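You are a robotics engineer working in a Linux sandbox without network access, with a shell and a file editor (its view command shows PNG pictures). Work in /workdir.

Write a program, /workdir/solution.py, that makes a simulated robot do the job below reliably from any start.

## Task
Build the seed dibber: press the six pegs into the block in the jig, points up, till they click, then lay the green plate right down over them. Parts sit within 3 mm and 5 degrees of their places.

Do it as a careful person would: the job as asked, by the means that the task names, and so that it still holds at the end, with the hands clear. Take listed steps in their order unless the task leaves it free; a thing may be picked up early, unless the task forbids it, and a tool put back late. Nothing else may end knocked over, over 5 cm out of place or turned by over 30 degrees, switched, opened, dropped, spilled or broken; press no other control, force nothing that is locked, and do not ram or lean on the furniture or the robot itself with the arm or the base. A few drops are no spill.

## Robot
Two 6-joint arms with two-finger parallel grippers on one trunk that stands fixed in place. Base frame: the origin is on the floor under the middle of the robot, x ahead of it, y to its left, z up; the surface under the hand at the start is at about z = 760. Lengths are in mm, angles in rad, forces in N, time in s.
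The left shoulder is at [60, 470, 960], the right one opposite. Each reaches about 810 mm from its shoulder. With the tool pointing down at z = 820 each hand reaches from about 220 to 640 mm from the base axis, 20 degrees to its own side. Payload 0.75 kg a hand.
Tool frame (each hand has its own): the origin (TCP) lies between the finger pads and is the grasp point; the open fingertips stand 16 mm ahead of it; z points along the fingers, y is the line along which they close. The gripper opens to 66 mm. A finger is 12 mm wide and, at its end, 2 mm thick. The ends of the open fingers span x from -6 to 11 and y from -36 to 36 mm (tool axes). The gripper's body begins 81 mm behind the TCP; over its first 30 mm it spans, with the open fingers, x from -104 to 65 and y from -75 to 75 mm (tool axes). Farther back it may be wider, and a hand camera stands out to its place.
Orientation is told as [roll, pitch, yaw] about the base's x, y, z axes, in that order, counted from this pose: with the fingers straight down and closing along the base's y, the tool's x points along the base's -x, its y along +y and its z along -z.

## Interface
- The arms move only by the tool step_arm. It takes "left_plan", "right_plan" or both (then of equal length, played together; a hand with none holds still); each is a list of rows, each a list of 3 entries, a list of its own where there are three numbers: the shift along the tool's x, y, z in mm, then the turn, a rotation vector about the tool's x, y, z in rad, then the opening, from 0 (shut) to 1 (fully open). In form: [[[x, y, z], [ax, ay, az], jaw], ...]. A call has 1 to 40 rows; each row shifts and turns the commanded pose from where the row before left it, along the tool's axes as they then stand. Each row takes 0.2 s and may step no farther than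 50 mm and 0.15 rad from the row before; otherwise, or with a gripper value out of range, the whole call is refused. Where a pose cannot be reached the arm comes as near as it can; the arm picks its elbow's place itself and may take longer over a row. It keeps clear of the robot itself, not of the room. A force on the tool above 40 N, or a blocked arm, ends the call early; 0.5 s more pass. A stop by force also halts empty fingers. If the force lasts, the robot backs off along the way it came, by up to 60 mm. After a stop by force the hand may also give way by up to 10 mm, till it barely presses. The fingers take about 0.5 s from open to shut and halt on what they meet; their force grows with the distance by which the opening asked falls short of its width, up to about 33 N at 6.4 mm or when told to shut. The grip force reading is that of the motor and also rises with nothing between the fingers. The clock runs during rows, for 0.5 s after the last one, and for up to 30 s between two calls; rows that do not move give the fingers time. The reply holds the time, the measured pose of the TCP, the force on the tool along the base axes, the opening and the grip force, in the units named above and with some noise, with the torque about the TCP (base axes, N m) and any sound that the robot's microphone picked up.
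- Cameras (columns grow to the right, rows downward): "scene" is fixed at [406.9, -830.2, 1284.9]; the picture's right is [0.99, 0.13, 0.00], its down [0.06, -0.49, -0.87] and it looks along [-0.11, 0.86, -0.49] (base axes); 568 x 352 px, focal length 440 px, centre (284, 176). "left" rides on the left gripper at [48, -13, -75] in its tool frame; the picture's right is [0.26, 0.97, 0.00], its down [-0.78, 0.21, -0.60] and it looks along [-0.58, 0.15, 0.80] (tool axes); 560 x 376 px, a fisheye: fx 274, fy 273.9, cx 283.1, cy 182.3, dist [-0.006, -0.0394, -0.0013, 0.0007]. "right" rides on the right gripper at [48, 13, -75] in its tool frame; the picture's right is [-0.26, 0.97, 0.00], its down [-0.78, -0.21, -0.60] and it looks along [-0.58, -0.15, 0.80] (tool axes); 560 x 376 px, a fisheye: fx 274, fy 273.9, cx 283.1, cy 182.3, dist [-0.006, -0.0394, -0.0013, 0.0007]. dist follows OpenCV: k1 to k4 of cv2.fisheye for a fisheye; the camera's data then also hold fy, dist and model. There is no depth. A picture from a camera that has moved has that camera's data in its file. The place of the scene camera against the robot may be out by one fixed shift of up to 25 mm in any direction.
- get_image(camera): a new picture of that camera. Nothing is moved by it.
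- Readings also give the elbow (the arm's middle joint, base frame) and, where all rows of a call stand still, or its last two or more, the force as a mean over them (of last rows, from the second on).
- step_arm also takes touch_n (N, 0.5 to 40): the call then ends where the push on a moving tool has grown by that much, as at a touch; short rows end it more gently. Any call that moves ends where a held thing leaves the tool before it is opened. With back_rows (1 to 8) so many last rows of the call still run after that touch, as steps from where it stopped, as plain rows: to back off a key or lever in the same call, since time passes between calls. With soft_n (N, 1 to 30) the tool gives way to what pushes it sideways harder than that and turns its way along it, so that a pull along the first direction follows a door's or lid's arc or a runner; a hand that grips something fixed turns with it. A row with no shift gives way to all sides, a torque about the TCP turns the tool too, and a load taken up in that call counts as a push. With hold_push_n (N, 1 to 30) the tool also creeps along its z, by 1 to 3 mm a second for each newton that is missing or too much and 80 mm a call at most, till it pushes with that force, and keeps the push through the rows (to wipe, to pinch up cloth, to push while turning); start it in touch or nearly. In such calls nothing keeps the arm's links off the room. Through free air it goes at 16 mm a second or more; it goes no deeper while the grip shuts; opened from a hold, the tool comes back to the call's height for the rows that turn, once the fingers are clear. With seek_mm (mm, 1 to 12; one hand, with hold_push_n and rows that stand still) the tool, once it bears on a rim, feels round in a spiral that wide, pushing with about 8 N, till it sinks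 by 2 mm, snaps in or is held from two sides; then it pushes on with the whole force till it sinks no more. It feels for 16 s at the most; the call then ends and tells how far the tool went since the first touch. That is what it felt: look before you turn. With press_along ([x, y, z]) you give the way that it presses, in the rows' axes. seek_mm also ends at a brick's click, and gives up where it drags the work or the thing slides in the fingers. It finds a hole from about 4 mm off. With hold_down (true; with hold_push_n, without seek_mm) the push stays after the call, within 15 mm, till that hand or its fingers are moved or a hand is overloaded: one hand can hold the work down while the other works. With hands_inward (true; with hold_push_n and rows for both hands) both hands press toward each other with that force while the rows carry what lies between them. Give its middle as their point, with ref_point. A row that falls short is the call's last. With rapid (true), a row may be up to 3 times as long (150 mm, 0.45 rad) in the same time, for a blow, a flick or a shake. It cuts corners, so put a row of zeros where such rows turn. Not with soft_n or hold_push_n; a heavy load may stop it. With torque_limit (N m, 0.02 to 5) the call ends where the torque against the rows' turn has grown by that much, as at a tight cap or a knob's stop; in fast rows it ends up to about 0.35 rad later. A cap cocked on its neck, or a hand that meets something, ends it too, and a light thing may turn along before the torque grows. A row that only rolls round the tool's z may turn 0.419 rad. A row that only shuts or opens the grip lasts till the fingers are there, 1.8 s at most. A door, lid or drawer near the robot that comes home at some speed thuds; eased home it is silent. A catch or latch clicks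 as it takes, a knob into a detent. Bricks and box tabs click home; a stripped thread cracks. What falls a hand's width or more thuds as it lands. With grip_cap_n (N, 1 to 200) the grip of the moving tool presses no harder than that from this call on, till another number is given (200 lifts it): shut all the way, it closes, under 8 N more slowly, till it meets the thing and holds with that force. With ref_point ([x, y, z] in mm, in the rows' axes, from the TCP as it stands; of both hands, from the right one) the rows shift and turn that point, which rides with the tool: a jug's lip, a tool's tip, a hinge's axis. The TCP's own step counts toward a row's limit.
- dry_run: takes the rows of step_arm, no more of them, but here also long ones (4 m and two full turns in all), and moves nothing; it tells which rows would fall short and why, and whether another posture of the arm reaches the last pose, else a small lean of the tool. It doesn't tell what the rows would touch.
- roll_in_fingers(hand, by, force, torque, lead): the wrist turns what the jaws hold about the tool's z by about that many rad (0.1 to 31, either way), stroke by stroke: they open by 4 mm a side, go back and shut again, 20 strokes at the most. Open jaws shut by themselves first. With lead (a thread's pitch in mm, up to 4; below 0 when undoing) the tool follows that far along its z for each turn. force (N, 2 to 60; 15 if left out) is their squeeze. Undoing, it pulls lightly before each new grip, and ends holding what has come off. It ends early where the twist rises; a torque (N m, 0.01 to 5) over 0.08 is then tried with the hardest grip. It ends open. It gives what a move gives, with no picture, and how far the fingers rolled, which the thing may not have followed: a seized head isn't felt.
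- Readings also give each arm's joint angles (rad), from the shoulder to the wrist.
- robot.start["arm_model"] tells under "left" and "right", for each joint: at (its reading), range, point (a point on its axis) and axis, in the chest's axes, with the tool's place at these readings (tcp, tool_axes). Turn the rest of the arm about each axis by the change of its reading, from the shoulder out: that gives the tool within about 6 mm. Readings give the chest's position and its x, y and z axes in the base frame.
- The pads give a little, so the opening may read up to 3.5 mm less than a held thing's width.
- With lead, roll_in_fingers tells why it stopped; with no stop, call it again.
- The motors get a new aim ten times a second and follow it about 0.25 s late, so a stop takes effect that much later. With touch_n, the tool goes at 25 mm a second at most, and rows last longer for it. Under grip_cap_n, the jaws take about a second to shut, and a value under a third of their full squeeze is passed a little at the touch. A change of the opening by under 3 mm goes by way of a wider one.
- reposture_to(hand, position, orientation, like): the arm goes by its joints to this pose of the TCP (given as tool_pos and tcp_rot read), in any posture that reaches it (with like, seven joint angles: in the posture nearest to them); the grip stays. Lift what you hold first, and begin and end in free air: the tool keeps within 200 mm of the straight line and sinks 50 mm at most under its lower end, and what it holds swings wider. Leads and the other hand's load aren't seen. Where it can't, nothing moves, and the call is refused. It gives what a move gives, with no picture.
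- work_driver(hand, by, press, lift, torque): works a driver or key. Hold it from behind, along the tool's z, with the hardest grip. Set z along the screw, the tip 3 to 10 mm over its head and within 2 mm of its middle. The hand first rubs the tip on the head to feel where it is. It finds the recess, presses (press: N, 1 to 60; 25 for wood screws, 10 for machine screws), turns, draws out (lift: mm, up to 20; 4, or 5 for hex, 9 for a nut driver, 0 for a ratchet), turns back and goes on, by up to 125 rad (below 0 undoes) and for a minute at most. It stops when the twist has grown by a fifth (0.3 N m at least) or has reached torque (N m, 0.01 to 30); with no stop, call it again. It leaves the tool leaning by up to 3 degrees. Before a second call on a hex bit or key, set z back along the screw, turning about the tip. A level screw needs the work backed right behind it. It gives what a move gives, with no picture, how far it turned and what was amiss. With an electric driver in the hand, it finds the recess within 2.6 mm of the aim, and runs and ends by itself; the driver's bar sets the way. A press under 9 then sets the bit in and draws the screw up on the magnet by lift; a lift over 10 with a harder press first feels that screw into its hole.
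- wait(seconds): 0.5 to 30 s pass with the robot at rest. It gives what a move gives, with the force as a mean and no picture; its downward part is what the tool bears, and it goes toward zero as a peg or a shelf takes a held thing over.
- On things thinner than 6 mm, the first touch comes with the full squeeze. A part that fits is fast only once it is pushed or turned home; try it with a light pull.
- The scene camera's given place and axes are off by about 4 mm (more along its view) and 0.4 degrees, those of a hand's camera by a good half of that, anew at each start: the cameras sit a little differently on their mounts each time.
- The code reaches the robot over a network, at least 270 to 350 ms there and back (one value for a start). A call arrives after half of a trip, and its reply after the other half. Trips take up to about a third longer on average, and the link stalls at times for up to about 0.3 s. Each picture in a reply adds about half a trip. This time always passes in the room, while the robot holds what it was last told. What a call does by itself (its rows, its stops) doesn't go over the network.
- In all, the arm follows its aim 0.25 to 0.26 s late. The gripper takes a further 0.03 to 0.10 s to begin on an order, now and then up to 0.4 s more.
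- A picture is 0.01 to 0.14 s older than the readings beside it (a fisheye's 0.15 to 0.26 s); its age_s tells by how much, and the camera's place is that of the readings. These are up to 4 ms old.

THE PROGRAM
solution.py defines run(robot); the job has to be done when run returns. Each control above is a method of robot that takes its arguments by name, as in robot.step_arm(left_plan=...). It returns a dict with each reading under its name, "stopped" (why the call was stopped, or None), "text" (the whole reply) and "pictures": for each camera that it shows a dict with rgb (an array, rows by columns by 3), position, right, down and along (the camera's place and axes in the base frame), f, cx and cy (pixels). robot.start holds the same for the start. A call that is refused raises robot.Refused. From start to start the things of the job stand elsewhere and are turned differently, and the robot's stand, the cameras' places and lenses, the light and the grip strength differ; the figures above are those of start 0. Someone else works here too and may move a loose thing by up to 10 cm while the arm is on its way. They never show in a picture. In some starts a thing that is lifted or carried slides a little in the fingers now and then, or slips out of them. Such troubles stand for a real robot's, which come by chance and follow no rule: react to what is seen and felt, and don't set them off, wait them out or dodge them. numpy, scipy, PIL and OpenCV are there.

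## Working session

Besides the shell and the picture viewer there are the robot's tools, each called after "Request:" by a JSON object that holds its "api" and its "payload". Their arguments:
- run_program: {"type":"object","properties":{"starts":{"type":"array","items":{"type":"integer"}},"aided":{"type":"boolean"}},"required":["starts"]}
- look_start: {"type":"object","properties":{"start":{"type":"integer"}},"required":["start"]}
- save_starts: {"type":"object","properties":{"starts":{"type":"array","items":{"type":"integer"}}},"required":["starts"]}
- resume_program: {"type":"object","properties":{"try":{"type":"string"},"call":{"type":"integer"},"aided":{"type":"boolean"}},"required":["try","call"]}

Start 0 reads:
time: 0.0
left_tool_pos: [333.4, 120.2, 1052.3]
left_tcp_rot: [0.009, 0.007, -0.002]
left_contact_force: [0.2, 0.1, -0.1]
left_wrist_torque: [-0.07, -0.01, -0.03]
left_grip_width: 66.2
left_grasp_force: 0.2
left_joint angles: [0.908, 0.307, 0.0, 1.183, 0.0, 1.663, 0.904]
left_elbow: [153.4, 351.8, 1228.4]
right_tool_pos: [324.8, -140.5, 1061.9]
right_tcp_rot: [-0.009, 0.007, 0.002]
right_contact_force: [0.5, 0.0, -0.2]
right_wrist_torque: [-0.02, 0.0, -0.01]
right_grip_width: 65.7
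right_grasp_force: 0.0
right_joint angles: [0.894, 0.229, 0.0, 1.267, 0.002, 1.658, 0.892]
right_elbow: [137.2, -369.9, 1239.1]
chest position: [-0.0, -0.0, 960.0]
chest axes: [[1.0, 0.0, 0.0], [0.0, 1.0, 0.0], [0.0, 0.0, 1.0]]
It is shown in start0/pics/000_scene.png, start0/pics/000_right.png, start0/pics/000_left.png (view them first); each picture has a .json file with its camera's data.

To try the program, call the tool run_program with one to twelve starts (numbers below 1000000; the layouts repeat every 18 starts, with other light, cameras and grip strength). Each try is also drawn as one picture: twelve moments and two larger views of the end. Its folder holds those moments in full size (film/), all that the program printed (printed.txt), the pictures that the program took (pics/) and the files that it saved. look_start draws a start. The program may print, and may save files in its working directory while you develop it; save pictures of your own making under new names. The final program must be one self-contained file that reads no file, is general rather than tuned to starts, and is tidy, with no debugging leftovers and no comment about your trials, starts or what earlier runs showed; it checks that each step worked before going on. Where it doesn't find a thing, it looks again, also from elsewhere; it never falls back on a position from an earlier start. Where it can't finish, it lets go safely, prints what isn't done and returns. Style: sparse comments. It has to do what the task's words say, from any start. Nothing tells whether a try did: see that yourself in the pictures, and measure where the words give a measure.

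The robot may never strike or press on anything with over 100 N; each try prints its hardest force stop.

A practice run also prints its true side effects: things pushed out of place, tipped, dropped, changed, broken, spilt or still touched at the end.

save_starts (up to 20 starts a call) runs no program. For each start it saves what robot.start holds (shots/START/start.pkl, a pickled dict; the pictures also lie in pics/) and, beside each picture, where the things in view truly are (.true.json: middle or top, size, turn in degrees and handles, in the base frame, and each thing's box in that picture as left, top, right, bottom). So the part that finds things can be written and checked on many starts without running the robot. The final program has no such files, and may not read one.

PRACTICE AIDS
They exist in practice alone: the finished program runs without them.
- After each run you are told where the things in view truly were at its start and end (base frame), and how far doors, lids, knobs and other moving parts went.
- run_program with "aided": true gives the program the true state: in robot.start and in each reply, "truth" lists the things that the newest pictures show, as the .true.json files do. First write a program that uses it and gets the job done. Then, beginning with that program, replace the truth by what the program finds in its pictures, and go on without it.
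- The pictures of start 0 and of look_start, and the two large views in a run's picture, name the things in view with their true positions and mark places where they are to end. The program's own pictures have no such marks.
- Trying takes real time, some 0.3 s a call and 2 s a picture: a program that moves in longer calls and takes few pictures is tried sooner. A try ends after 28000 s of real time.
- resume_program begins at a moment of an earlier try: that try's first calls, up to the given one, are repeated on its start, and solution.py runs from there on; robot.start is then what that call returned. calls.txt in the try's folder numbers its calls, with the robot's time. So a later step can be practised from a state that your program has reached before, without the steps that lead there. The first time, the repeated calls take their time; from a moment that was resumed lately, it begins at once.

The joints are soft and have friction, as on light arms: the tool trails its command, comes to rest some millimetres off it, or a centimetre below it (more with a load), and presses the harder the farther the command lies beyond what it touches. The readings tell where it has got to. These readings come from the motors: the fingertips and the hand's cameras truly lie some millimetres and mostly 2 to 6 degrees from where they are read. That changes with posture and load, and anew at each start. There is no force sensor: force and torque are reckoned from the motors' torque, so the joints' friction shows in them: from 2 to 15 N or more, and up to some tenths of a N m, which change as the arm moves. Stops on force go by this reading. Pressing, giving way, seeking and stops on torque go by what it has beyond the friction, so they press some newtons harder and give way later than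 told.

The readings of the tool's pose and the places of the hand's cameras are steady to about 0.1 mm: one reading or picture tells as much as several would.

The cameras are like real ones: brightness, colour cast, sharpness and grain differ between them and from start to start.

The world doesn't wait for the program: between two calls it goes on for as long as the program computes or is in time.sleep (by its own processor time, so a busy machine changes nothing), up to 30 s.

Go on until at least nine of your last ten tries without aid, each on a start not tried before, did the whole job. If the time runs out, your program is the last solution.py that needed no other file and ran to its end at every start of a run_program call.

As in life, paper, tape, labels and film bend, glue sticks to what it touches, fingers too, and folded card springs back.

```bash
cd /workdir; ls -laR . | head -50; cat start0/pics/*.json; nproc; python3 -c "import cv2, scipy, numpy; print(cv2.__version__, scipy.__version__, numpy.__version__)"
```

```text
.:
total 16
drwxr-xr-x  4 agent agent 4096 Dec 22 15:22 .
drwxr-xr-x 22 root  root  4096 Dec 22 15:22 ..
drwxr-xr-x  2 agent agent 4096 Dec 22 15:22 pics
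drwxr-xr-x  3 agent agent 4096 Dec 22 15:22 start0

./pics:
total 8
drwxr-xr-x 2 agent agent 4096 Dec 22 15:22 .
drwxr-xr-x 4 agent agent 4096 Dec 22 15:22 ..

./start0:
total 12
drwxr-xr-x 3 agent agent 4096 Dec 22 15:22 .
drwxr-xr-x 4 agent agent 4096 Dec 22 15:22 ..
drwxr-xr-x 2 agent agent 4096 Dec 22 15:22 pics

./start0/pics:
total 900
drwxr-xr-x 2 agent agent   4096 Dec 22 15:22 .
drwxr-xr-x 3 agent agent   4096 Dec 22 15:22 ..
-rw-r--r-- 1 agent agent    273 Jan  1  1970 000_left.json
-rw-r--r-- 1 agent agent 281402 Jan  1  1970 000_left.png
-rw-r--r-- 1 agent agent    274 Jan  1  1970 000_right.json
-rw-r--r-- 1 agent agent 276517 Jan  1  1970 000_right.png
-rw-r--r-- 1 agent agent    195 Jan  1  1970 000_scene.json
-rw-r--r-- 1 agent agent 335956 Jan  1  1970 000_scene.png
{"position": [286.5, 106.2, 1127.7], "right": [-0.2537, 0.9672, 0.0106], "down": [0.7799, 0.1981, 0.5937], "along": [0.5721, 0.1589, -0.8046], "f": 274.0, "cx": 283.1, "cy": 182.3, "fy": 273.9, "dist": [-0.006, -0.0394, -0.0013, 0.0007], "model": "fisheye", "age_s": 0.167}{"position": [278.4, -126.9, 1138.1], "right": [0.2554, 0.9668, -0.0094], "down": [0.7801, -0.2004, 0.5926], "along": [0.5711, -0.1587, -0.8055], "f": 274.0, "cx": 283.1, "cy": 182.3, "fy": 273.9, "dist": [-0.006, -0.0394, -0.0013, 0.0007], "model": "fisheye", "age_s": 0.2}{"position": [406.9, -830.2, 1284.9], "right": [0.9917, 0.1283, 0.0], "down": [0.0635, -0.4907, -0.869], "along": [-0.1115, 0.8618, -0.4948], "f": 440.0, "cx": 284.0, "cy": 176.0, "age_s": 0.074}2
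4.12.0 1.16.1 2.3.5
```

View /workdir/start0/pics/000_scene.png

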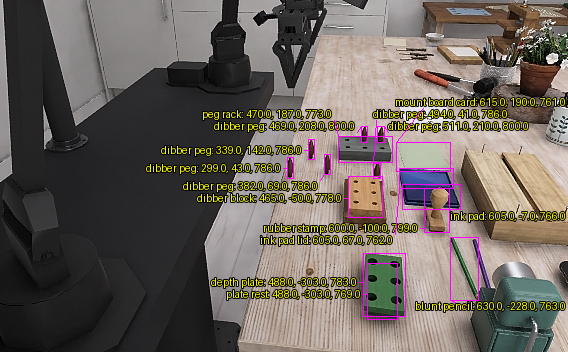

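View /workdir/start0/pics/000_right.png

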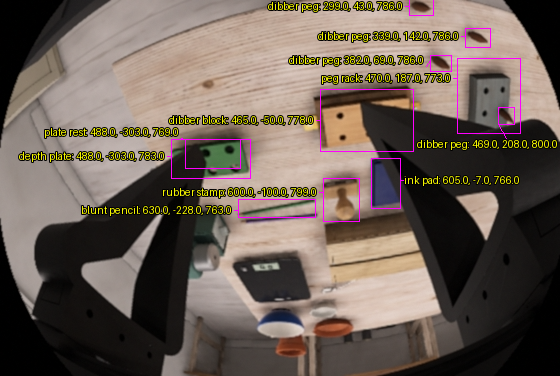

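View /workdir/start0/pics/000_left.png

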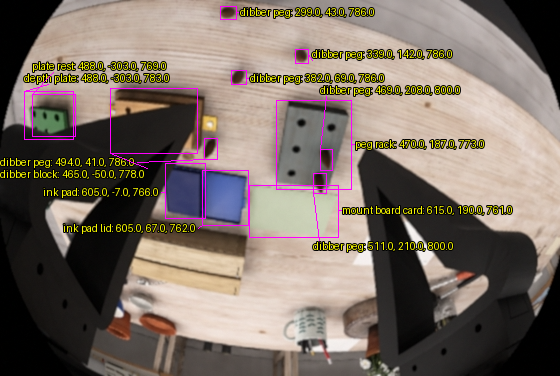

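Request:
{"api": "save_starts", "payload": {"starts": [0,1,2,3,4,5,6,7,8,9,10,11,12,13,14,15,16,17]}}

```text
shots/0: start.pkl, pics/000_scene.true.json, pics/000_right.true.json, pics/000_left.true.json
shots/1: start.pkl, pics/000_scene.true.json, pics/000_right.true.json, pics/000_left.true.json
shots/2: start.pkl, pics/000_scene.true.json, pics/000_right.true.json, pics/000_left.true.json
shots/3: start.pkl, pics/000_scene.true.json, pics/000_right.true.json, pics/000_left.true.json
shots/4: start.pkl, pics/000_scene.true.json, pics/000_right.true.json, pics/000_left.true.json
shots/5: start.pkl, pics/000_scene.true.json, pics/000_right.true.json, pics/000_left.true.json
shots/6: start.pkl, pics/000_scene.true.json, pics/000_right.true.json, pics/000_left.true.json
shots/7: start.pkl, pics/000_scene.true.json, pics/000_right.true.json, pics/000_left.true.json
shots/8: start.pkl, pics/000_scene.true.json, pics/000_right.true.json, pics/000_left.true.json
shots/9: start.pkl, pics/000_scene.true.json, pics/000_right.true.json, pics/000_left.true.json
shots/10: start.pkl, pics/000_scene.true.json, pics/000_right.true.json, pics/000_left.true.json
shots/11: start.pkl, pics/000_scene.true.json, pics/000_right.true.json, pics/000_left.true.json
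shots/12: start.pkl, pics/000_scene.true.json, pics/000_right.true.json, pics/000_left.true.json
shots/13: start.pkl, pics/000_scene.true.json, pics/000_right.true.json, pics/000_left.true.json
shots/14: start.pkl, pics/000_scene.true.json, pics/000_right.true.json, pics/000_left.true.json
shots/15: start.pkl, pics/000_scene.true.json, pics/000_right.true.json, pics/000_left.true.json
shots/16: start.pkl, pics/000_scene.true.json, pics/000_right.true.json, pics/000_left.true.json
shots/17: start.pkl, pics/000_scene.true.json, pics/000_right.true.json, pics/000_left.true.json
```

```bash
cd /workdir; ls shots/0 shots/0/pics; cat shots/0/pics/000_scene.true.json; echo; python3 -c "
import pickle
d=pickle.load(open('shots/0/start.pkl','rb'))
for k,v in d.items():
    if k=='pictures':
        for c,p in v.items(): print(c,{a:(b if a!='rgb' else b.shape) for a,b in p.items()})
    else: print(k,v)
"; pip list 2>/dev/null; which gcc g++ cc; free -g
```

```text
shots/0:
pics
start.pkl

shots/0/pics:
000_left.json
000_left.png
000_left.true.json
000_right.json
000_right.png
000_right.true.json
000_scene.json
000_scene.png
000_scene.true.json
{"time_s": 0.0, "things": [{"name": "depth plate", "centre": [488.0, -303.0, 783.0], "size": [120.0, 59.0, 10.0], "yaw": -94.0, "tilt": 0, "foot_top_z": [778.0, 788.0], "box": [363, 253, 405, 316]}, {"name": "dibber peg", "centre": [339.0, 142.0, 786.0], "size": [15.0, 15.0, 52.0], "yaw": 18.0, "tilt": 0, "foot_top_z": [760.0, 812.0], "box": [308, 139, 314, 159]}, {"name": "dibber peg", "centre": [469.0, 208.0, 800.0], "size": [15.0, 15.0, 52.0], "yaw": -87.0, "tilt": 0, "foot_top_z": [774.0, 826.0], "box": [361, 126, 367, 142]}, {"name": "dibber peg", "centre": [511.0, 210.0, 800.0], "size": [15.0, 15.0, 52.0], "yaw": -87.0, "tilt": 0, "foot_top_z":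 [774.0, 826.0], "box": [377, 126, 384, 142]}, {"name": "dibber peg", "centre": [299.0, 43.0, 786.0], "size": [15.0, 15.0, 52.0], "yaw": -116.0, "tilt": 0, "foot_top_z": [760.0, 812.0], "box": [287, 157, 293, 178]}, {"name": "dibber peg", "centre": [382.0, 69.0, 786.0], "size": [15.0, 15.0, 52.0], "yaw": -67.0, "tilt": 0, "foot_top_z": [760.0, 812.0], "box": [324, 154, 330, 174]}, {"name": "dibber peg", "centre": [494.0, 41.0, 786.0], "size": [15.0, 15.0, 52.0], "yaw": 75.0, "tilt": 0, "foot_top_z": [760.0, 812.0], "box": [373, 163, 380, 178]}, {"name": "peg rack", "centre": [470.0, 187.0, 773.0], "size": [84.0, 126.0, 26.0], "yaw": -87.0, "tilt": 0, "foot_top_z": [760.0, 786.0], "box": [338, 136, 392, 162]}, {"name": "dibber block", "centre": [465.0, -50.0, 778.0], "size": [128.0, 64.0, 24.0], "yaw": -90.0, "tilt": 0, "foot_top_z": [766.0, 790.0], "box": [348, 176, 382, 217]}, {"name": "plate rest", "centre": [488.0, -303.0, 769.0], "size": [100.0, 44.0, 18.0], "yaw": -94.0, "tilt": 0, "foot_top_z": [760.0, 778.0], "box": [367, 263, 397, 319]}, {"name": "rubber stamp", "centre": [600.0, -100.0, 799.0], "size": [62.0, 32.0, 78.0], "yaw": -90.0, "tilt": 0, "foot_top_z": [760.0, 838.0], "handles": [[600.0, -100.0, 821.0]], "box": [424, 188, 449, 232]}, {"name": "ink pad lid", "centre": [605.0, 67.0, 762.0], "moves": "turns", "axis": [-1.0, 0.0, 0.0], "pivot": [605.0, 30.0, 768.0], "now": 180.0, "shut_open": [0.0, 180.0], "box": [399, 168, 453, 188]}, {"name": "mount board card", "centre": [615.0, 190.0, 761.0], "size": [148.0, 105.0, 1.0], "yaw": -87.0, "tilt": 0, "foot_top_z": [760.0, 761.0], "box": [396, 142, 450, 171]}, {"name": "ink pad", "centre": [605.0, -7.0, 766.0], "size": [110.0, 72.0, 12.0], "yaw": 0.0, "tilt": 0, "foot_top_z": [760.0, 772.0], "box": [402, 184,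 460, 209]}, {"name": "blunt pencil", "centre": [630.0, -228.0, 763.0], "size": [156.0, 6.0, 7.0], "yaw": -86.0, "tilt": 30, "foot_top_z": [758.0, 768.0], "box": [450, 237, 478, 300]}]}
stopped None
text time: 0.0
left_tool_pos: [333.4, 120.2, 1052.3]
left_tcp_rot: [0.009, 0.007, -0.002]
left_contact_force: [0.2, 0.1, -0.1]
left_wrist_torque: [-0.07, -0.01, -0.03]
left_grip_width: 66.2
left_grasp_force: 0.2
left_joint angles: [0.908, 0.307, 0.0, 1.183, 0.0, 1.663, 0.904]
left_elbow: [153.4, 351.8, 1228.4]
right_tool_pos: [324.8, -140.5, 1061.9]
right_tcp_rot: [-0.009, 0.007, 0.002]
right_contact_force: [0.5, 0.0, -0.2]
right_wrist_torque: [-0.02, 0.0, -0.01]
right_grip_width: 65.7
right_grasp_force: 0.0
right_joint angles: [0.894, 0.229, 0.0, 1.267, 0.002, 1.658, 0.892]
right_elbow: [137.2, -369.9, 1239.1]
chest position: [-0.0, -0.0, 960.0]
chest axes: [[1.0, 0.0, 0.0], [0.0, 1.0, 0.0], [0.0, 0.0, 1.0]]
time 0.0
left_tool_pos [333.4, 120.2, 1052.3]
left_tcp_rot [0.009, 0.007, -0.002]
left_contact_force [0.2, 0.1, -0.1]
left_wrist_torque [-0.07, -0.01, -0.03]
left_grip_width 66.2
left_grasp_force 0.2
left_joint angles [0.908, 0.307, 0.0, 1.183, 0.0, 1.663, 0.904]
left_elbow [153.4, 351.8, 1228.4]
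right_tool_pos [324.8, -140.5, 1061.9]
right_tcp_rot [-0.009, 0.007, 0.002]
right_contact_force [0.5, 0.0, -0.2]
right_wrist_torque [-0.02, 0.0, -0.01]
right_grip_width 65.7
right_grasp_force 0.0
right_joint angles [0.894, 0.229, 0.0, 1.267, 0.002, 1.658, 0.892]
right_elbow [137.2, -369.9, 1239.1]
chest position [-0.0, -0.0, 960.0]
chest axes [[1.0, 0.0, 0.0], [0.0, 1.0, 0.0], [0.0, 0.0, 1.0]]
scene {'position': array([ 406.9, -830.2, 1284.9]), 'right': array([0.9917, 0.1283, 0.    ]), 'down': array([ 0.0635, -0.4907, -0.869 ]), 'along': array([-0.1115,  0.8618, -0.4948]), 'f': 440.0, 'cx': 284.0, 'cy': 176.0, 'age_s': 0.074, 'rgb': (352, 568, 3)}
right {'position': array([ 278.4, -126.9, 1138.1]), 'right': array([ 0.2554,  0.9668, -0.0094]), 'down': array([ 0.7801, -0.2004,  0.5926]), 'along': array([ 0.5711, -0.1587, -0.8055]), 'f': 274.0, 'cx': 283.1, 'cy': 182.3, 'fy': 273.9, 'dist': array([-0.006 , -0.0394, -0.0013,  0.0007]), 'model': 'fisheye', 'age_s': 0.2, 'rgb': (376, 560, 3)}
left {'position': array([ 286.5,  106.2, 1127.7]), 'right': array([-0.2537,  0.9672,  0.0106]), 'down': array([0.7799, 0.1981, 0.5937]), 'along': array([ 0.5721,  0.1589, -0.8046]), 'f': 274.0, 'cx': 283.1, 'cy': 182.3, 'fy': 273.9, 'dist': array([-0.006 , -0.0394, -0.0013,  0.0007]), 'model': 'fisheye', 'age_s': 0.167, 'rgb': (376, 560, 3)}
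arm_model {'left': {'at': [0.90705, 0.30683, 0.0, 1.18386, 0.0007, 1.66243, 0.9046], 'range': [[-3.05433, 3.05433], [-1.81514, 1.22173], [0.0, 0.0], [0.03491, 3.10669], [-3.05433, 3.05433], [-1.8326, 2.19911], [-3.05433, 3.05433]], 'point': [[60.0, 470.0, -48.0], [60.0, 470.0, 0.0], [60.0, 470.0, 0.0], [150.8, 353.9, 268.0], [273.6, 196.9, 284.0], [335.0, 118.4, 292.0], [334.2, 119.3, 187.3]], 'axis': [[0.0, 0.0, -1.0], [0.7877, 0.6161, 0.0], [0.0, 0.0, 0.0], [0.7877, 0.6161, 0.0], [-0.6141, 0.7852, -0.08], [0.7877, 0.616, -0.0007], [0.0077, -0.0087, 0.9999]], 'slides': [False, False, False, False, False, False, False], 'tcp': [333.6, 120.1, 92.3], 'tool_axes': [[-1.0, 0.0017, 0.0069], [0.0017, 1.0, 0.0087], [-0.0069, 0.0087, -0.9999]]}, 'right': {'at': [0.89326, 0.22811, 0.0, 1.26624, 0.0014, 1.65876, 0.89151], 'range': [[-3.05433, 3.05433], [-1.81514, 1.22173], [0.0, 0.0], [0.03491, 3.10669], [-3.05433, 3.05433], [-1.8326, 2.19911], [-3.05433, 3.05433]], 'point': [[60.0, -470.0, -48.1], [60.0, -470.0, 0.0], [60.0, -470.0, 0.0], [138.9, -371.9, 278.8], [263.9, -216.6, 294.0], [326.4, -138.9, 301.6], [325.6, -139.8, 196.9]], 'axis': [[0.0, 0.0, 1.0], [-0.7791, 0.6269, 0.0], [0.0, 0.0, 0.0], [-0.7791, 0.6269, 0.0], [0.6251, 0.7768, 0.0763], [-0.7792, 0.6268, 0.0015], [-0.0084, -0.0081, -0.9999]], 'slides': [False, False, False, False, False, False, False], 'tcp': [324.8, -140.5, 101.9], 'tool_axes': [[-1.0, -0.0009, 0.0076], [-0.001, 1.0, -0.0081], [-0.0076, -0.0081, -0.9999]]}}
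               total        used        free      shared  buff/cache   available
Mem:               3           0           3           0           0           3
Swap:              0           0           0which: no gcc in (/usr/local/sbin:/usr/local/bin:/usr/sbin:/usr/bin:/sbin:/bin)
which: no g++ in (/usr/local/sbin:/usr/local/bin:/usr/sbin:/usr/bin:/sbin:/bin)
which: no cc in (/usr/local/sbin:/usr/local/bin:/usr/sbin:/usr/bin:/sbin:/bin)
```

```bash
cd /workdir; cat > lay.py <<'E'
import json,pickle,sys
for s in range(18):
    T={}
    for c in ['scene','left','right']:
        for t in json.load(open(f'shots/{s}/pics/000_{c}.true.json'))['things']:
            T[(t['name'],tuple(t['centre']))]=t
    d=pickle.load(open(f'shots/{s}/start.pkl','rb'))
    print('---',s,d['left_tool_pos'],d['right_tool_pos'],d['pictures']['scene']['position'],d['pictures']['scene']['f'],d['pictures']['scene']['rgb'].shape,d['pictures']['left']['rgb'].shape,d['pictures']['left']['f'],d['chest position'])
    oth=[]
    for k,t in sorted(T.items()):
        if t['name'] in('depth plate','peg rack','dibber block','plate rest'): print('  ',t['name'],t['centre'],t['size'],t['yaw'],t['tilt'])
        elif t['name']!='dibber peg': oth.append((t['name'],t['centre']))
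    print('   pegs',[(t['centre'],t['tilt']) for k,t in sorted(T.items()) if t['name']=='dibber peg'],{tuple(t['size']) for k,t in T.items() if t['name']=='dibber peg'})
    print('   ',oth)
E
python3 lay.py | sed 's/\.0\b//g'
```

```text
--- 0 [333.4, 120.2, 1052.3] [324.8, -140.5, 1061.9] [ 406.9 -830.2 1284.9] 440 (352, 568, 3) (376, 560, 3) 274 [-0, -0, 960]
   depth plate [488, -303, 783] [120, 59, 10] -94 0
   dibber block [465, -50, 778] [128, 64, 24] -90 0
   peg rack [470, 187, 773] [84, 126, 26] -87 0
   plate rest [488, -303, 769] [100, 44, 18] -94 0
   pegs [([299, 43, 786], 0), ([339, 142, 786], 0), ([382, 69, 786], 0), ([469, 208, 800], 0), ([494, 41, 786], 0), ([511, 210, 800], 0)] {(15, 15, 52)}
    [('blunt pencil', [630, -228, 763]), ('ink pad', [605, -7, 766]), ('ink pad lid', [605, 67, 762]), ('mount board card', [615, 190, 761]), ('rubber stamp', [600, -100, 799])]
--- 1 [343.3, 85.8, 982.3] [380.5, -173.1, 982.6] [ 871.9  344.  1086.7] 476.5 (352, 568, 3) (376, 560, 3) 274 [0, -0.2, 959.9]
   depth plate [378, -259, 783] [120, 59, 10] -75 0
   dibber block [415, -100, 778] [128, 64, 24] -90 0
   peg rack [354, 60, 773] [84, 126, 26] -56 0
   plate rest [378, -259, 769] [100, 44, 18] -75 0
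   pegs [([269, 53, 786], 0), ([313, 126, 767], 90), ([327, -24, 786], 0), ([365, 42, 800], 0), ([388, 135, 786], 0), ([472, 50, 786], 0)] {(15, 15, 52)}
    [('blunt pencil', [580, -278, 763]), ('blunt pencil', [610, -278, 763]), ('ink pad', [555, -57, 766]), ('ink pad lid', [555, 17, 762]), ('mount board card', [565, 140, 761]), ('rubber stamp', [550, -150, 799])]
--- 2 [282.8, 66.5, 1072.4] [359.8, -213.2, 1055.8] [1039.   -81.4 1216.9] 483.6 (352, 568, 3) (376, 560, 3) 274 [0.1, -0, 959.8]
   depth plate [353, -383, 783] [120, 59, 10] -128 0
   dibber block [415, -150, 778] [128, 64, 24] -90 0
   peg rack [347, 13, 773] [84, 126, 26] -79 0
   plate rest [353, -383, 769] [100, 44, 18] -128 0
   pegs [([300, 105, 786], 0), ([310, -15, 800], 0), ([351, -7, 800], 0), ([398, 115, 786], 0), ([424, -2, 786], 0), ([487, 130, 786], 0)] {(15, 15, 52)}
    [('blunt pencil', [580, -328, 763]), ('blunt pencil', [610, -328, 763]), ('front bottom slat', [680, -110, 813]), ('ink pad', [555, -107, 766]), ('ink pad lid', [555, -33, 762]), ('rubber stamp', [550, -200, 799])]
--- 3 [336.3, 111.3, 982.2] [350, -229.4, 1052.9] [1020.8 -178.5 1221.8] 483.6 (352, 568, 3) (376, 560, 3) 274 [0.1, 0.1, 960]
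   depth plate [410, -303, 783] [120, 59, 10] -98 0
   dibber block [415, -100, 778] [128, 64, 24] -90 0
   peg rack [358, 66, 773] [84, 126, 26] -85 0
   plate rest [410, -303, 769] [100, 44, 18] -98 0
   pegs [([318, 42, 800], 0), ([326, 190, 786], 0), ([357, 87, 800], 0), ([360, 45, 800], 0), ([476, 39, 786], 0), ([479, 165, 786], 0)] {(15, 15, 52)}
    [('blunt pencil', [580, -278, 763]), ('blunt pencil', [610, -278, 763]), ('ink pad', [555, -57, 766]), ('ink pad lid', [555, 17, 762]), ('mount board card', [565, 140, 761]), ('rubber stamp', [550, -150, 799])]
--- 4 [353.4, 10.9, 980.3] [342.4, -240.5, 1098.7] [1083.5 -221.7 1134.3] 483.6 (352, 568, 3) (376, 560, 3) 274 [-0.1, -0, 960]
   depth plate [403, -412, 783] [120, 59, 10] -85 0
   dibber block [465, -200, 778] [128, 64, 24] -90 0
   peg rack [430, -10, 773] [84, 126, 26] -90 0
   plate rest [403, -412, 769] [100, 44, 18] -85 0
   pegs [([326, 7, 786], 0), ([349, -59, 786], 0), ([437, -73, 786], 0), ([437, 87, 786], 0), ([476, 75, 786], 0), ([508, -65, 786], 0)] {(15, 15, 52)}
    [('front bottom slat', [730, -160, 813]), ('ink pad', [605, -157, 766]), ('ink pad lid', [605, -83, 762]), ('mount board card', [615, 40, 761]), ('rubber stamp', [600, -250, 799])]
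--- 5 [341.4, 94, 1038.9] [332.5, -254.6, 1095.9] [ 999.5   84.5 1177.2] 483.6 (352, 568, 3) (376, 560, 3) 274 [-0.1, 0, 960]
   depth plate [379, -358, 783] [120, 59, 10] -126 0
   dibber block [415, -150, 778] [128, 64, 24] -90 0
   peg rack [380, 40, 773] [84, 126, 26] -90 0
   plate rest [379, -358, 769] [100, 44, 18] -126 0
   pegs [([302, 105, 786], 0), ([349, -36, 786], 0), ([380, 61, 800], 0), ([390, -37, 767], 90), ([420, 116, 786], 0), ([501, 34, 786], 0)] {(15, 15, 52)}
    [('blunt pencil', [580, -328, 763]), ('front right nail', [680, -231, 829]), ('ink pad', [555, -107, 766]), ('ink pad lid', [555, -33, 762]), ('mount board card', [565, 90, 761]), ('rubber stamp', [550, -200, 799])]
--- 6 [278.8, 79.4, 1049.8] [378.6, -241.1, 1008.7] [ 874.  -510.4 1180. ] 483.6 (352, 568, 3) (376, 560, 3) 274 [-0.1, 0, 960]
   depth plate [296, -320, 783] [120, 59, 10] -64 0
   dibber block [415, -150, 778] [128, 64, 24] -90 0
   peg rack [341, 76, 773] [84, 126, 26] -93 0
   plate rest [296, -320, 769] [100, 44, 18] -64 0
   pegs [([298, 57, 800], 0), ([300, 99, 800], 0), ([342, 97, 800], 0), ([365, -61, 786], 0), ([456, -7, 768], 90), ([493, 51, 786], 0)] {(15, 15, 52)}
    [('blunt pencil', [580, -328, 763]), ('blunt pencil', [610, -328, 763]), ('front bottom slat', [680, -110, 813]), ('ink pad', [555, -107, 766]), ('ink pad lid', [555, -33, 762]), ('rubber stamp', [550, -200, 799])]
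--- 7 [348.4, 62.4, 981] [363.4, -208, 1056.5] [-180.7  489.6 1207.3] 483.6 (352, 568, 3) (376, 560, 3) 274 [0.1, -0, 960.1]
   depth plate [403, -350, 783] [120, 59, 10] -89 0
   dibber block [415, -100, 778] [128, 64, 24] -90 0
   peg rack [380, 90, 773] [84, 126, 26] -90 0
   plate rest [403, -350, 769] [100, 44, 18] -89 0
   pegs [([278, 34, 786], 0), ([331, 146, 786], 0), ([380, 111, 800], 0), ([402, 25, 786], 0), ([422, 111, 800], 0), ([474, 49, 786], 0)] {(15, 15, 52)}
    [('blunt pencil', [580, -278, 763]), ('blunt pencil', [610, -278, 763]), ('ink pad', [555, -57, 766]), ('ink pad lid', [555, 17, 762]), ('mount board card', [565, 140, 761]), ('rubber stamp', [550, -150, 799])]
--- 8 [284.8, 55.3, 1055.5] [308.6, -173.9, 1061.9] [ 920.3  250.6 1143.7] 475.1 (352, 568, 3) (376, 560, 3) 274 [0, -0, 959.9]
   depth plate [381, -350, 783] [120, 59, 10] -80 0
   dibber block [415, -100, 778] [128, 64, 24] -90 0
   peg rack [407, 131, 773] [84, 126, 26] -105 0
   plate rest [381, -350, 769] [100, 44, 18] -80 0
   pegs [([259, 19, 786], 0), ([291, 100, 786], 0), ([405, 79, 786], 0), ([413, 151, 800], 0), ([441, -1, 786], 0), ([453, 140, 800], 0)] {(15, 15, 52)}
    [('blunt pencil', [580, -278, 763]), ('blunt pencil', [610, -278, 763]), ('ink pad', [555, -57, 766]), ('ink pad lid', [555, 17, 762]), ('mount board card', [565, 140, 761]), ('rubber stamp', [550, -150, 799])]
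--- 9 [271.3, 103.4, 1084.9] [373.5, -188.3, 1013.3] [ 846.3  507.5 1076.9] 472.8 (352, 568, 3) (376, 560, 3) 274 [-0, -0, 960]
   depth plate [451, -284, 783] [120, 59, 10] -91 0
   dibber block [415, -50, 778] [128, 64, 24] -90 0
   peg rack [380, 140, 773] [84, 126, 26] -90 0
   plate rest [451, -284, 769] [100, 44, 18] -91 0
   pegs [([295, 191, 786], 0), ([324, 58, 786], 0), ([358, 199, 786], 0), ([365, 88, 786], 0), ([438, 76, 786], 0), ([455, 215, 786], 0)] {(15, 15, 52)}
    [('blunt pencil', [580, -228, 763]), ('blunt pencil', [610, -228, 763]), ('front right nail', [680, -131, 829]), ('ink pad', [555, -7, 766]), ('rubber stamp', [550, -100, 799]), ('shavings tray', [600, -370, 790])]
--- 10 [281.8, 69.8, 1044.6] [368.7, -197.8, 1037.6] [ 188.   621.2 1207.3] 460.2 (352, 568, 3) (376, 560, 3) 274 [0.1, 0, 960]
   depth plate [306, -295, 783] [120, 59, 10] -112 0
   dibber block [415, -100, 778] [128, 64, 24] -90 0
   peg rack [380, 90, 773] [84, 126, 26] -90 0
   plate rest [306, -295, 769] [100, 44, 18] -112 0
   pegs [([291, 74, 786], 0), ([333, 155, 786], 0), ([365, 153, 786], 0), ([369, 19, 786], 0), ([460, 134, 786], 0), ([471, 19, 786], 0)] {(15, 15, 52)}
    [('blunt pencil', [580, -278, 763]), ('blunt pencil', [610, -278, 763]), ('front bottom slat', [680, -60, 813]), ('ink pad', [555, -57, 766]), ('ink pad lid', [555, 17, 762]), ('rubber stamp', [550, -150, 799])]
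--- 11 [342.2, 91.8, 981.5] [307.3, -176.4, 1108.1] [ 811.4 -466.8 1184.5] 482.9 (352, 568, 3) (376, 560, 3) 274 [0, 0.1, 960.2]
   depth plate [313, -223, 783] [120, 59, 10] -103 0
   dibber block [415, -100, 778] [128, 64, 24] -90 0
   peg rack [380, 99, 773] [84, 126, 26] -79 0
   plate rest [313, -223, 769] [100, 44, 18] -103 0
   pegs [([243, 92, 786], 0), ([331, 14, 786], 0), ([358, -24, 786], 0), ([376, 120, 800], 0), ([414, 17, 786], 0), ([418, 128, 800], 0)] {(15, 15, 52)}
    [('front bottom slat', [680, -60, 813]), ('ink pad', [555, -57, 766]), ('ink pad lid', [555, 17, 762]), ('mount board card', [565, 140, 761]), ('rubber stamp', [550, -150, 799])]
--- 12 [335.1, 114.6, 1053.4] [361.8, -210.2, 1038.2] [ 935.6 -544.5 1068.1] 446.6 (352, 568, 3) (376, 560, 3) 274 [0.1, -0.2, 959.9]
   depth plate [480, -272, 783] [120, 59, 10] -101 0
   dibber block [415, -100, 778] [128, 64, 24] -90 0
   peg rack [396, 114, 773] [84, 126, 26] -92 0
   plate rest [480, -272, 769] [100, 44, 18] -101 0
   pegs [([279, 83, 786], 0), ([306, 145, 786], 0), ([360, -3, 786], 0), ([397, 135, 800], 0), ([439, 133, 800], 0), ([446, 25, 786], 0)] {(15, 15, 52)}
    [('blunt pencil', [580, -278, 763]), ('blunt pencil', [610, -278, 763]), ('ink pad', [555, -57, 766]), ('ink pad lid', [555, 17, 762]), ('mount board card', [565, 140, 761]), ('rubber stamp', [550, -150, 799])]
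--- 13 [288, 31, 1051.1] [362.7, -302.7, 1071.6] [ 940.6 -427.3 1248. ] 483.6 (352, 568, 3) (376, 560, 3) 274 [0, -0, 959.8]
   depth plate [351, -366, 783] [120, 59, 10] -110 0
   dibber block [465, -200, 778] [128, 64, 24] -90 0
   peg rack [430, -10, 773] [84, 126, 26] -90 0
   plate rest [351, -366, 769] [100, 44, 18] -110 0
   pegs [([304, -38, 786], 0), ([355, 59, 786], 0), ([405, -91, 786], 0), ([430, 11, 800], 0), ([460, 56, 786], 0), ([506, -12, 786], 0)] {(15, 15, 52)}
    [('blunt pencil', [630, -378, 763]), ('blunt pencil', [660, -378, 763]), ('ink pad', [605, -157, 766]), ('ink pad lid', [605, -83, 762]), ('mount board card', [615, 40, 761]), ('rubber stamp', [600, -250, 799])]
--- 14 [351.9, 38.5, 980.9] [436.9, -288.9, 1020.6] [ 725.4  442.7 1102.9] 438.4 (352, 568, 3) (376, 560, 3) 274 [-0, -0.1, 960]
   depth plate [299, -279, 783] [120, 59, 10] -93 0
   dibber block [415, -150, 778] [128, 64, 24] -90 0
   peg rack [363, 21, 773] [84, 126, 26] -79 0
   plate rest [299, -279, 769] [100, 44, 18] -93 0
   pegs [([294, 4, 786], 0), ([326, -7, 800], 0), ([334, 71, 786], 0), ([355, -58, 786], 0), ([385, 105, 767], 90), ([451, -19, 786], 0)] {(15, 15, 52)}
    [('blunt pencil', [580, -328, 763]), ('blunt pencil', [610, -328, 763]), ('ink pad', [555, -107, 766]), ('ink pad lid', [555, -33, 762]), ('mount board card', [565, 90, 761]), ('rubber stamp', [550, -200, 799])]
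--- 15 [342.1, 92.5, 1030.5] [362.1, -208.3, 1007.6] [ 962.6  346.2 1134.3] 482.8 (352, 568, 3) (376, 560, 3) 274 [-0.1, -0.1, 960.2]
   depth plate [459, -306, 783] [120, 59, 10] -78 0
   dibber block [465, -100, 778] [128, 64, 24] -90 0
   peg rack [467, 54, 773] [84, 126, 26] -95 0
   plate rest [459, -306, 769] [100, 44, 18] -78 0
   pegs [([296, 90, 786], 0), ([305, 142, 786], 0), ([348, 124, 786], 0), ([425, 163, 786], 0), ([461, 199, 786], 0), ([507, 30, 800], 0)] {(15, 15, 52)}
    [('blunt pencil', [630, -278, 763]), ('blunt pencil', [660, -278, 763]), ('ink pad', [605, -57, 766]), ('ink pad lid', [605, 17, 762]), ('mount board card', [615, 140, 761]), ('rubber stamp', [600, -150, 799])]
--- 16 [341.1, 95.3, 1003.4] [373.8, -188.1, 1024.8] [ 576.4  624.6 1197.7] 440.5 (352, 568, 3) (376, 560, 3) 274 [-0.2, -0, 959.9]
   depth plate [377, -321, 783] [120, 59, 10] -124 0
   dibber block [415, -100, 778] [128, 64, 24] -90 0
   peg rack [399, 66, 773] [84, 126, 26] -94 0
   plate rest [377, -321, 769] [100, 44, 18] -124 0
   pegs [([252, 142, 786], 0), ([286, 102, 786], 0), ([393, 155, 786], 0), ([398, 45, 800], 0), ([418, 208, 786], 0), ([440, 42, 800], 0)] {(15, 15, 52)}
    [('blunt pencil', [580, -278, 763]), ('blunt pencil', [610, -278, 763]), ('ink pad', [555, -57, 766]), ('ink pad lid', [555, 17, 762]), ('mount board card', [565, 140, 761]), ('rubber stamp', [550, -150, 799])]
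--- 17 [266.3, 116.8, 1084.7] [307.7, -175.1, 1059.1] [ 782.7  412.9 1254.4] 445.3 (352, 568, 3) (376, 560, 3) 274 [-0.1, 0.1, 960]
   depth plate [296, -283, 783] [120, 59, 10] -103 0
   dibber block [415, -100, 778] [128, 64, 24] -90 0
   peg rack [403, 63, 773] [84, 126, 26] -82 0
   plate rest [296, -283, 769] [100, 44, 18] -103 0
   pegs [([278, 90, 786], 0), ([334, 204, 786], 0), ([395, 160, 786], 0), ([406, 42, 800], 0), ([434, 196, 786], 0), ([448, 48, 800], 0)] {(15, 15, 52)}
    [('blunt pencil', [580, -278, 763]), ('blunt pencil', [610, -278, 763]), ('front right nail', [680, -181, 829]), ('ink pad', [555, -57, 766]), ('ink pad lid', [555, 17, 762]), ('rubber stamp', [550, -150, 799])]
```

```bash
cd /workdir; python3 -c "
from PIL import Image
ims=[Image.open(f'shots/{s}/pics/000_scene.png') for s in range(9)]
W=Image.new('RGB',(568*3,352*3))
for i,m in enumerate(ims): W.paste(m,(568*(i%3),352*(i//3)))
W.save('pics/m1.png')
m=Image.open('shots/0/pics/000_scene.png').crop((270,110,470,330)).resize((1000,1100),Image.BICUBIC);m.save('pics/m2.png')
"
```

```text
(no output)
```

View /workdir/pics/m1.png

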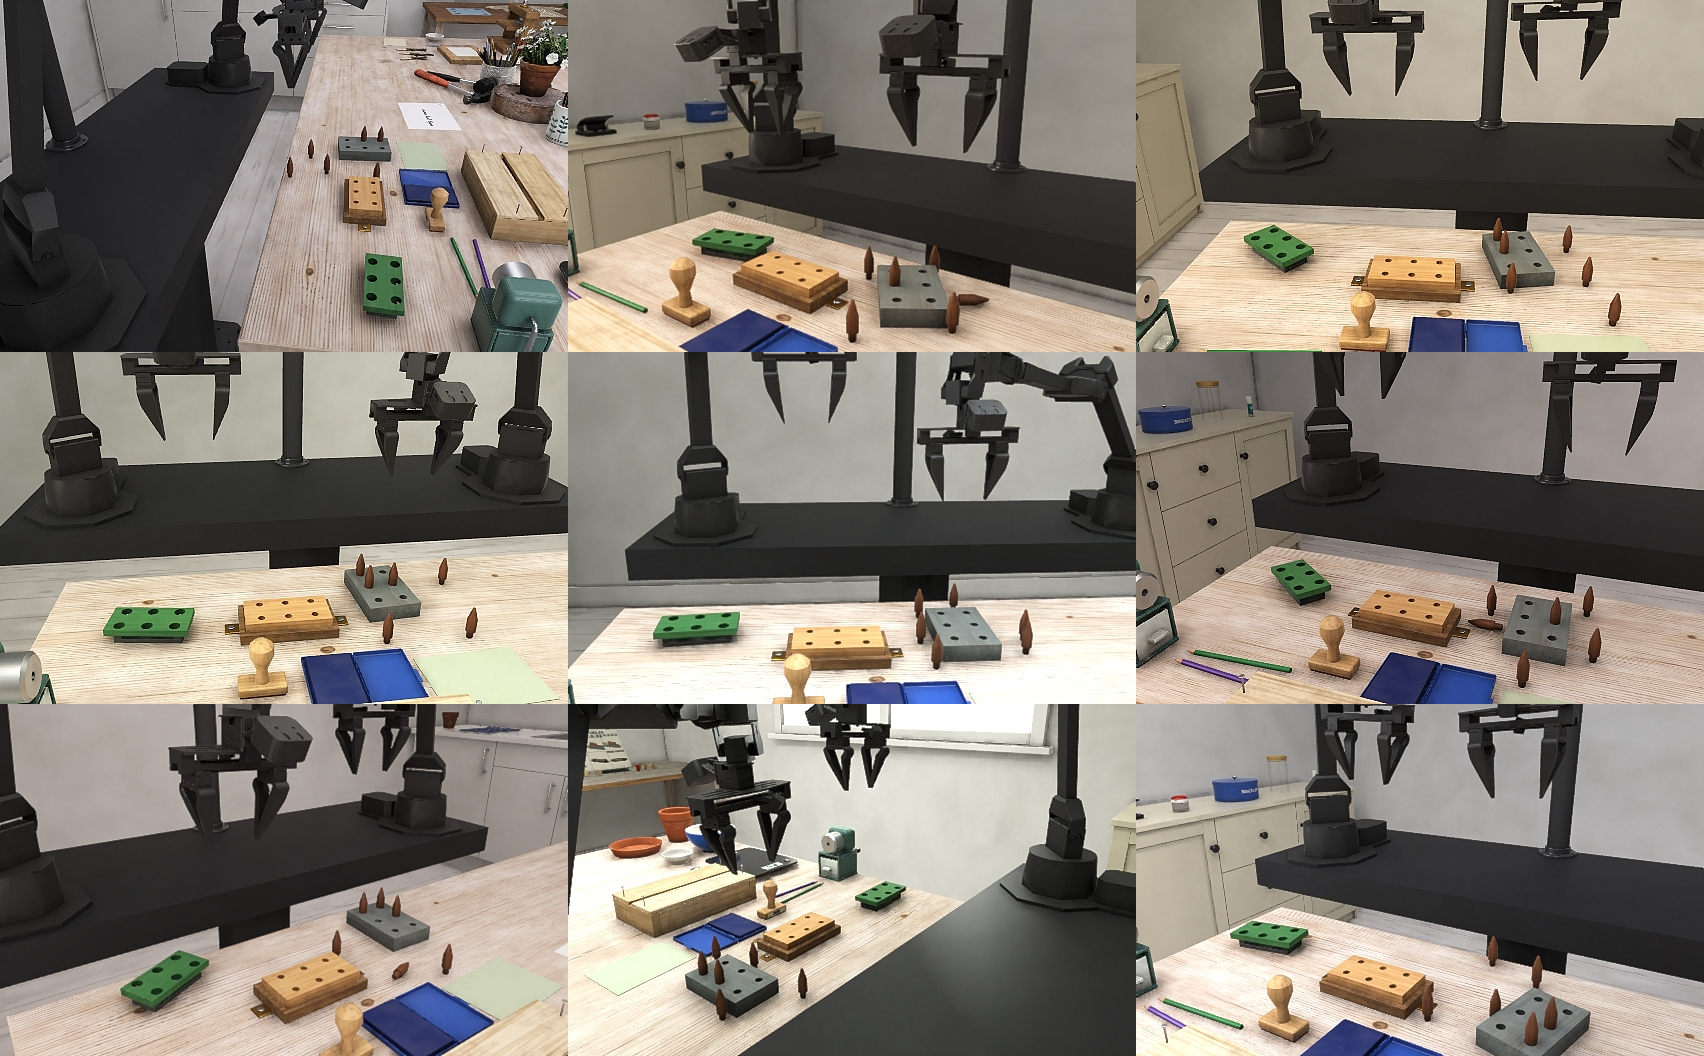

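View /workdir/pics/m2.png

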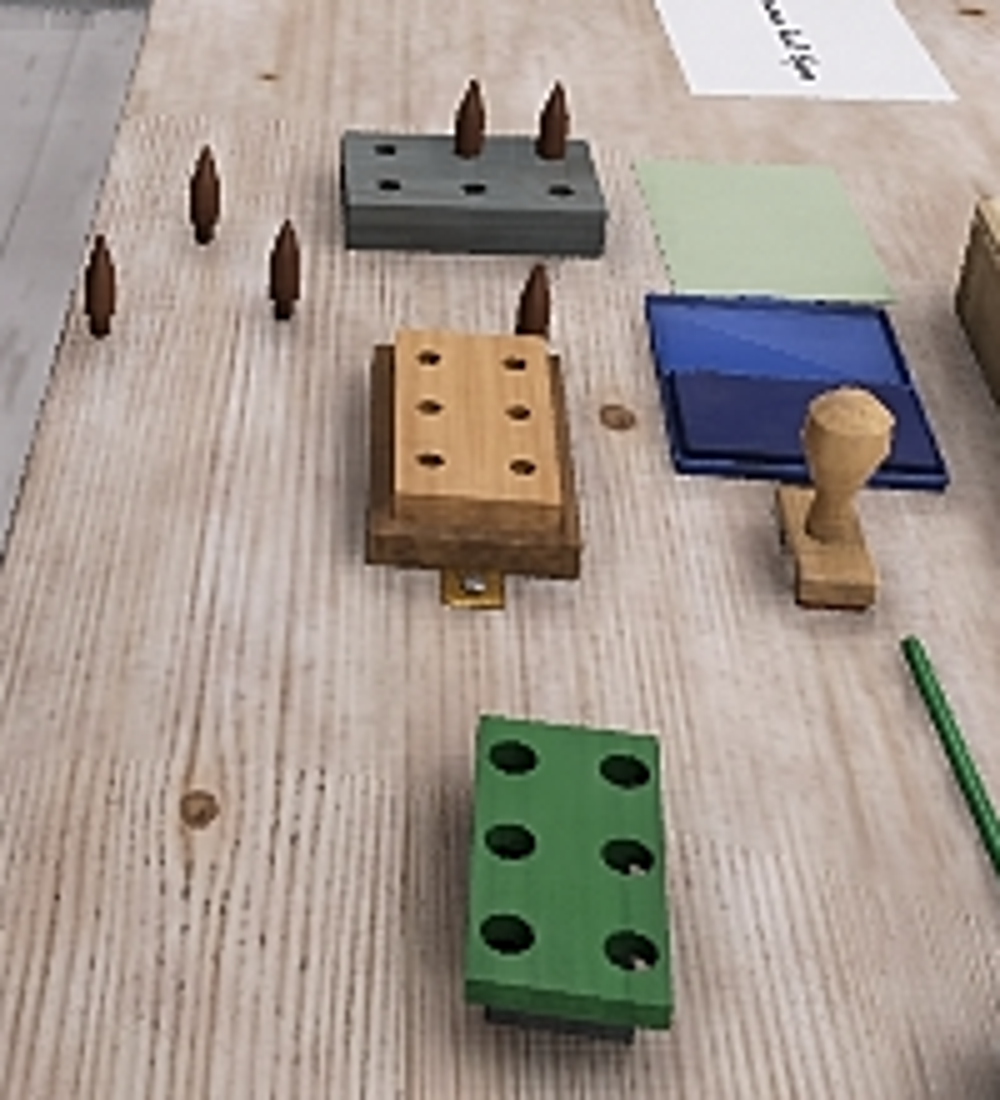

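```bash
cd /workdir; python3 -c "
from PIL import Image
W=Image.new('RGB',(560*3,376*3))
for i,(s,c) in enumerate([(1,'left'),(1,'right'),(3,'left'),(4,'left'),(5,'left'),(6,'right'),(7,'left'),(14,'left'),(11,'left')]):
    W.paste(Image.open(f'shots/{s}/pics/000_{c}.png'),(560*(i%3),376*(i//3)))
W.save('pics/m1.png')
import pickle,numpy as np
from scipy.spatial.transform import Rotation as R
np.set_printoptions(precision=3,suppress=True)
for s in range(6):
  d=pickle.load(open(f'shots/{s}/start.pkl','rb'))
  for h in ['left','right']:
    p=d['pictures'][h]
    Rt=R.from_euler('xyz',d[h+'_tcp_rot']).as_matrix()@np.diag([-1,1,-1])
    print(s,h,Rt.T@(p['position']-d[h+'_tool_pos']),Rt.T@p['right'],Rt.T@p['along'],p['f'],p['fy'],p['cx'],p['cy'],p['dist'])
"
```

```text
0 left [ 47.399 -13.418 -75.194] [ 0.256  0.967 -0.   ] [-0.577  0.153  0.802] 274.0 273.9 283.1 182.3 [-0.006 -0.039 -0.001  0.001]
0 right [ 46.905  13.009 -75.994] [-0.257  0.966 -0.001] [-0.576 -0.153  0.803] 274.0 273.9 283.1 182.3 [-0.006 -0.039 -0.001  0.001]
1 left [ 46.598 -12.768 -75.021] [0.257 0.966 0.001] [-0.576  0.152  0.803] 274.0 273.9 283.1 182.3 [-0.006 -0.039 -0.001  0.001]
1 right [ 47.846  13.478 -76.411] [-0.256  0.967  0.   ] [-0.577 -0.153  0.802] 274.0 273.9 283.1 182.3 [-0.006 -0.039 -0.001  0.001]
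2 left [ 46.475 -12.999 -75.13 ] [ 0.257  0.966 -0.001] [-0.576  0.154  0.803] 274.0 273.9 283.1 182.3 [-0.006 -0.039 -0.001  0.001]
2 right [ 47.888  13.713 -76.399] [-0.254  0.967 -0.   ] [-0.578 -0.151  0.802] 274.0 273.9 283.1 182.3 [-0.006 -0.039 -0.001  0.001]
3 left [ 47.127 -12.173 -75.21 ] [0.255 0.967 0.   ] [-0.577  0.152  0.803] 274.0 273.9 283.1 182.3 [-0.006 -0.039 -0.001  0.001]
3 right [ 48.334  12.667 -76.154] [-0.256  0.967 -0.   ] [-0.577 -0.152  0.802] 274.0 273.9 283.1 182.3 [-0.006 -0.039 -0.001  0.001]
4 left [ 47.626 -12.086 -75.225] [0.255 0.967 0.001] [-0.578  0.152  0.802] 274.0 273.9 283.1 182.3 [-0.006 -0.039 -0.001  0.001]
4 right [ 48.78   12.368 -76.045] [-0.258  0.966  0.   ] [-0.577 -0.154  0.802] 274.0 273.9 283.1 182.3 [-0.006 -0.039 -0.001  0.001]
5 left [ 46.902 -12.116 -75.286] [ 0.257  0.966 -0.002] [-0.577  0.155  0.802] 274.0 273.9 283.1 182.3 [-0.006 -0.039 -0.001  0.001]
5 right [ 48.986  12.868 -76.054] [-0.255  0.967 -0.001] [-0.578 -0.151  0.802] 274.0 273.9 283.1 182.3 [-0.006 -0.039 -0.001  0.001]
```

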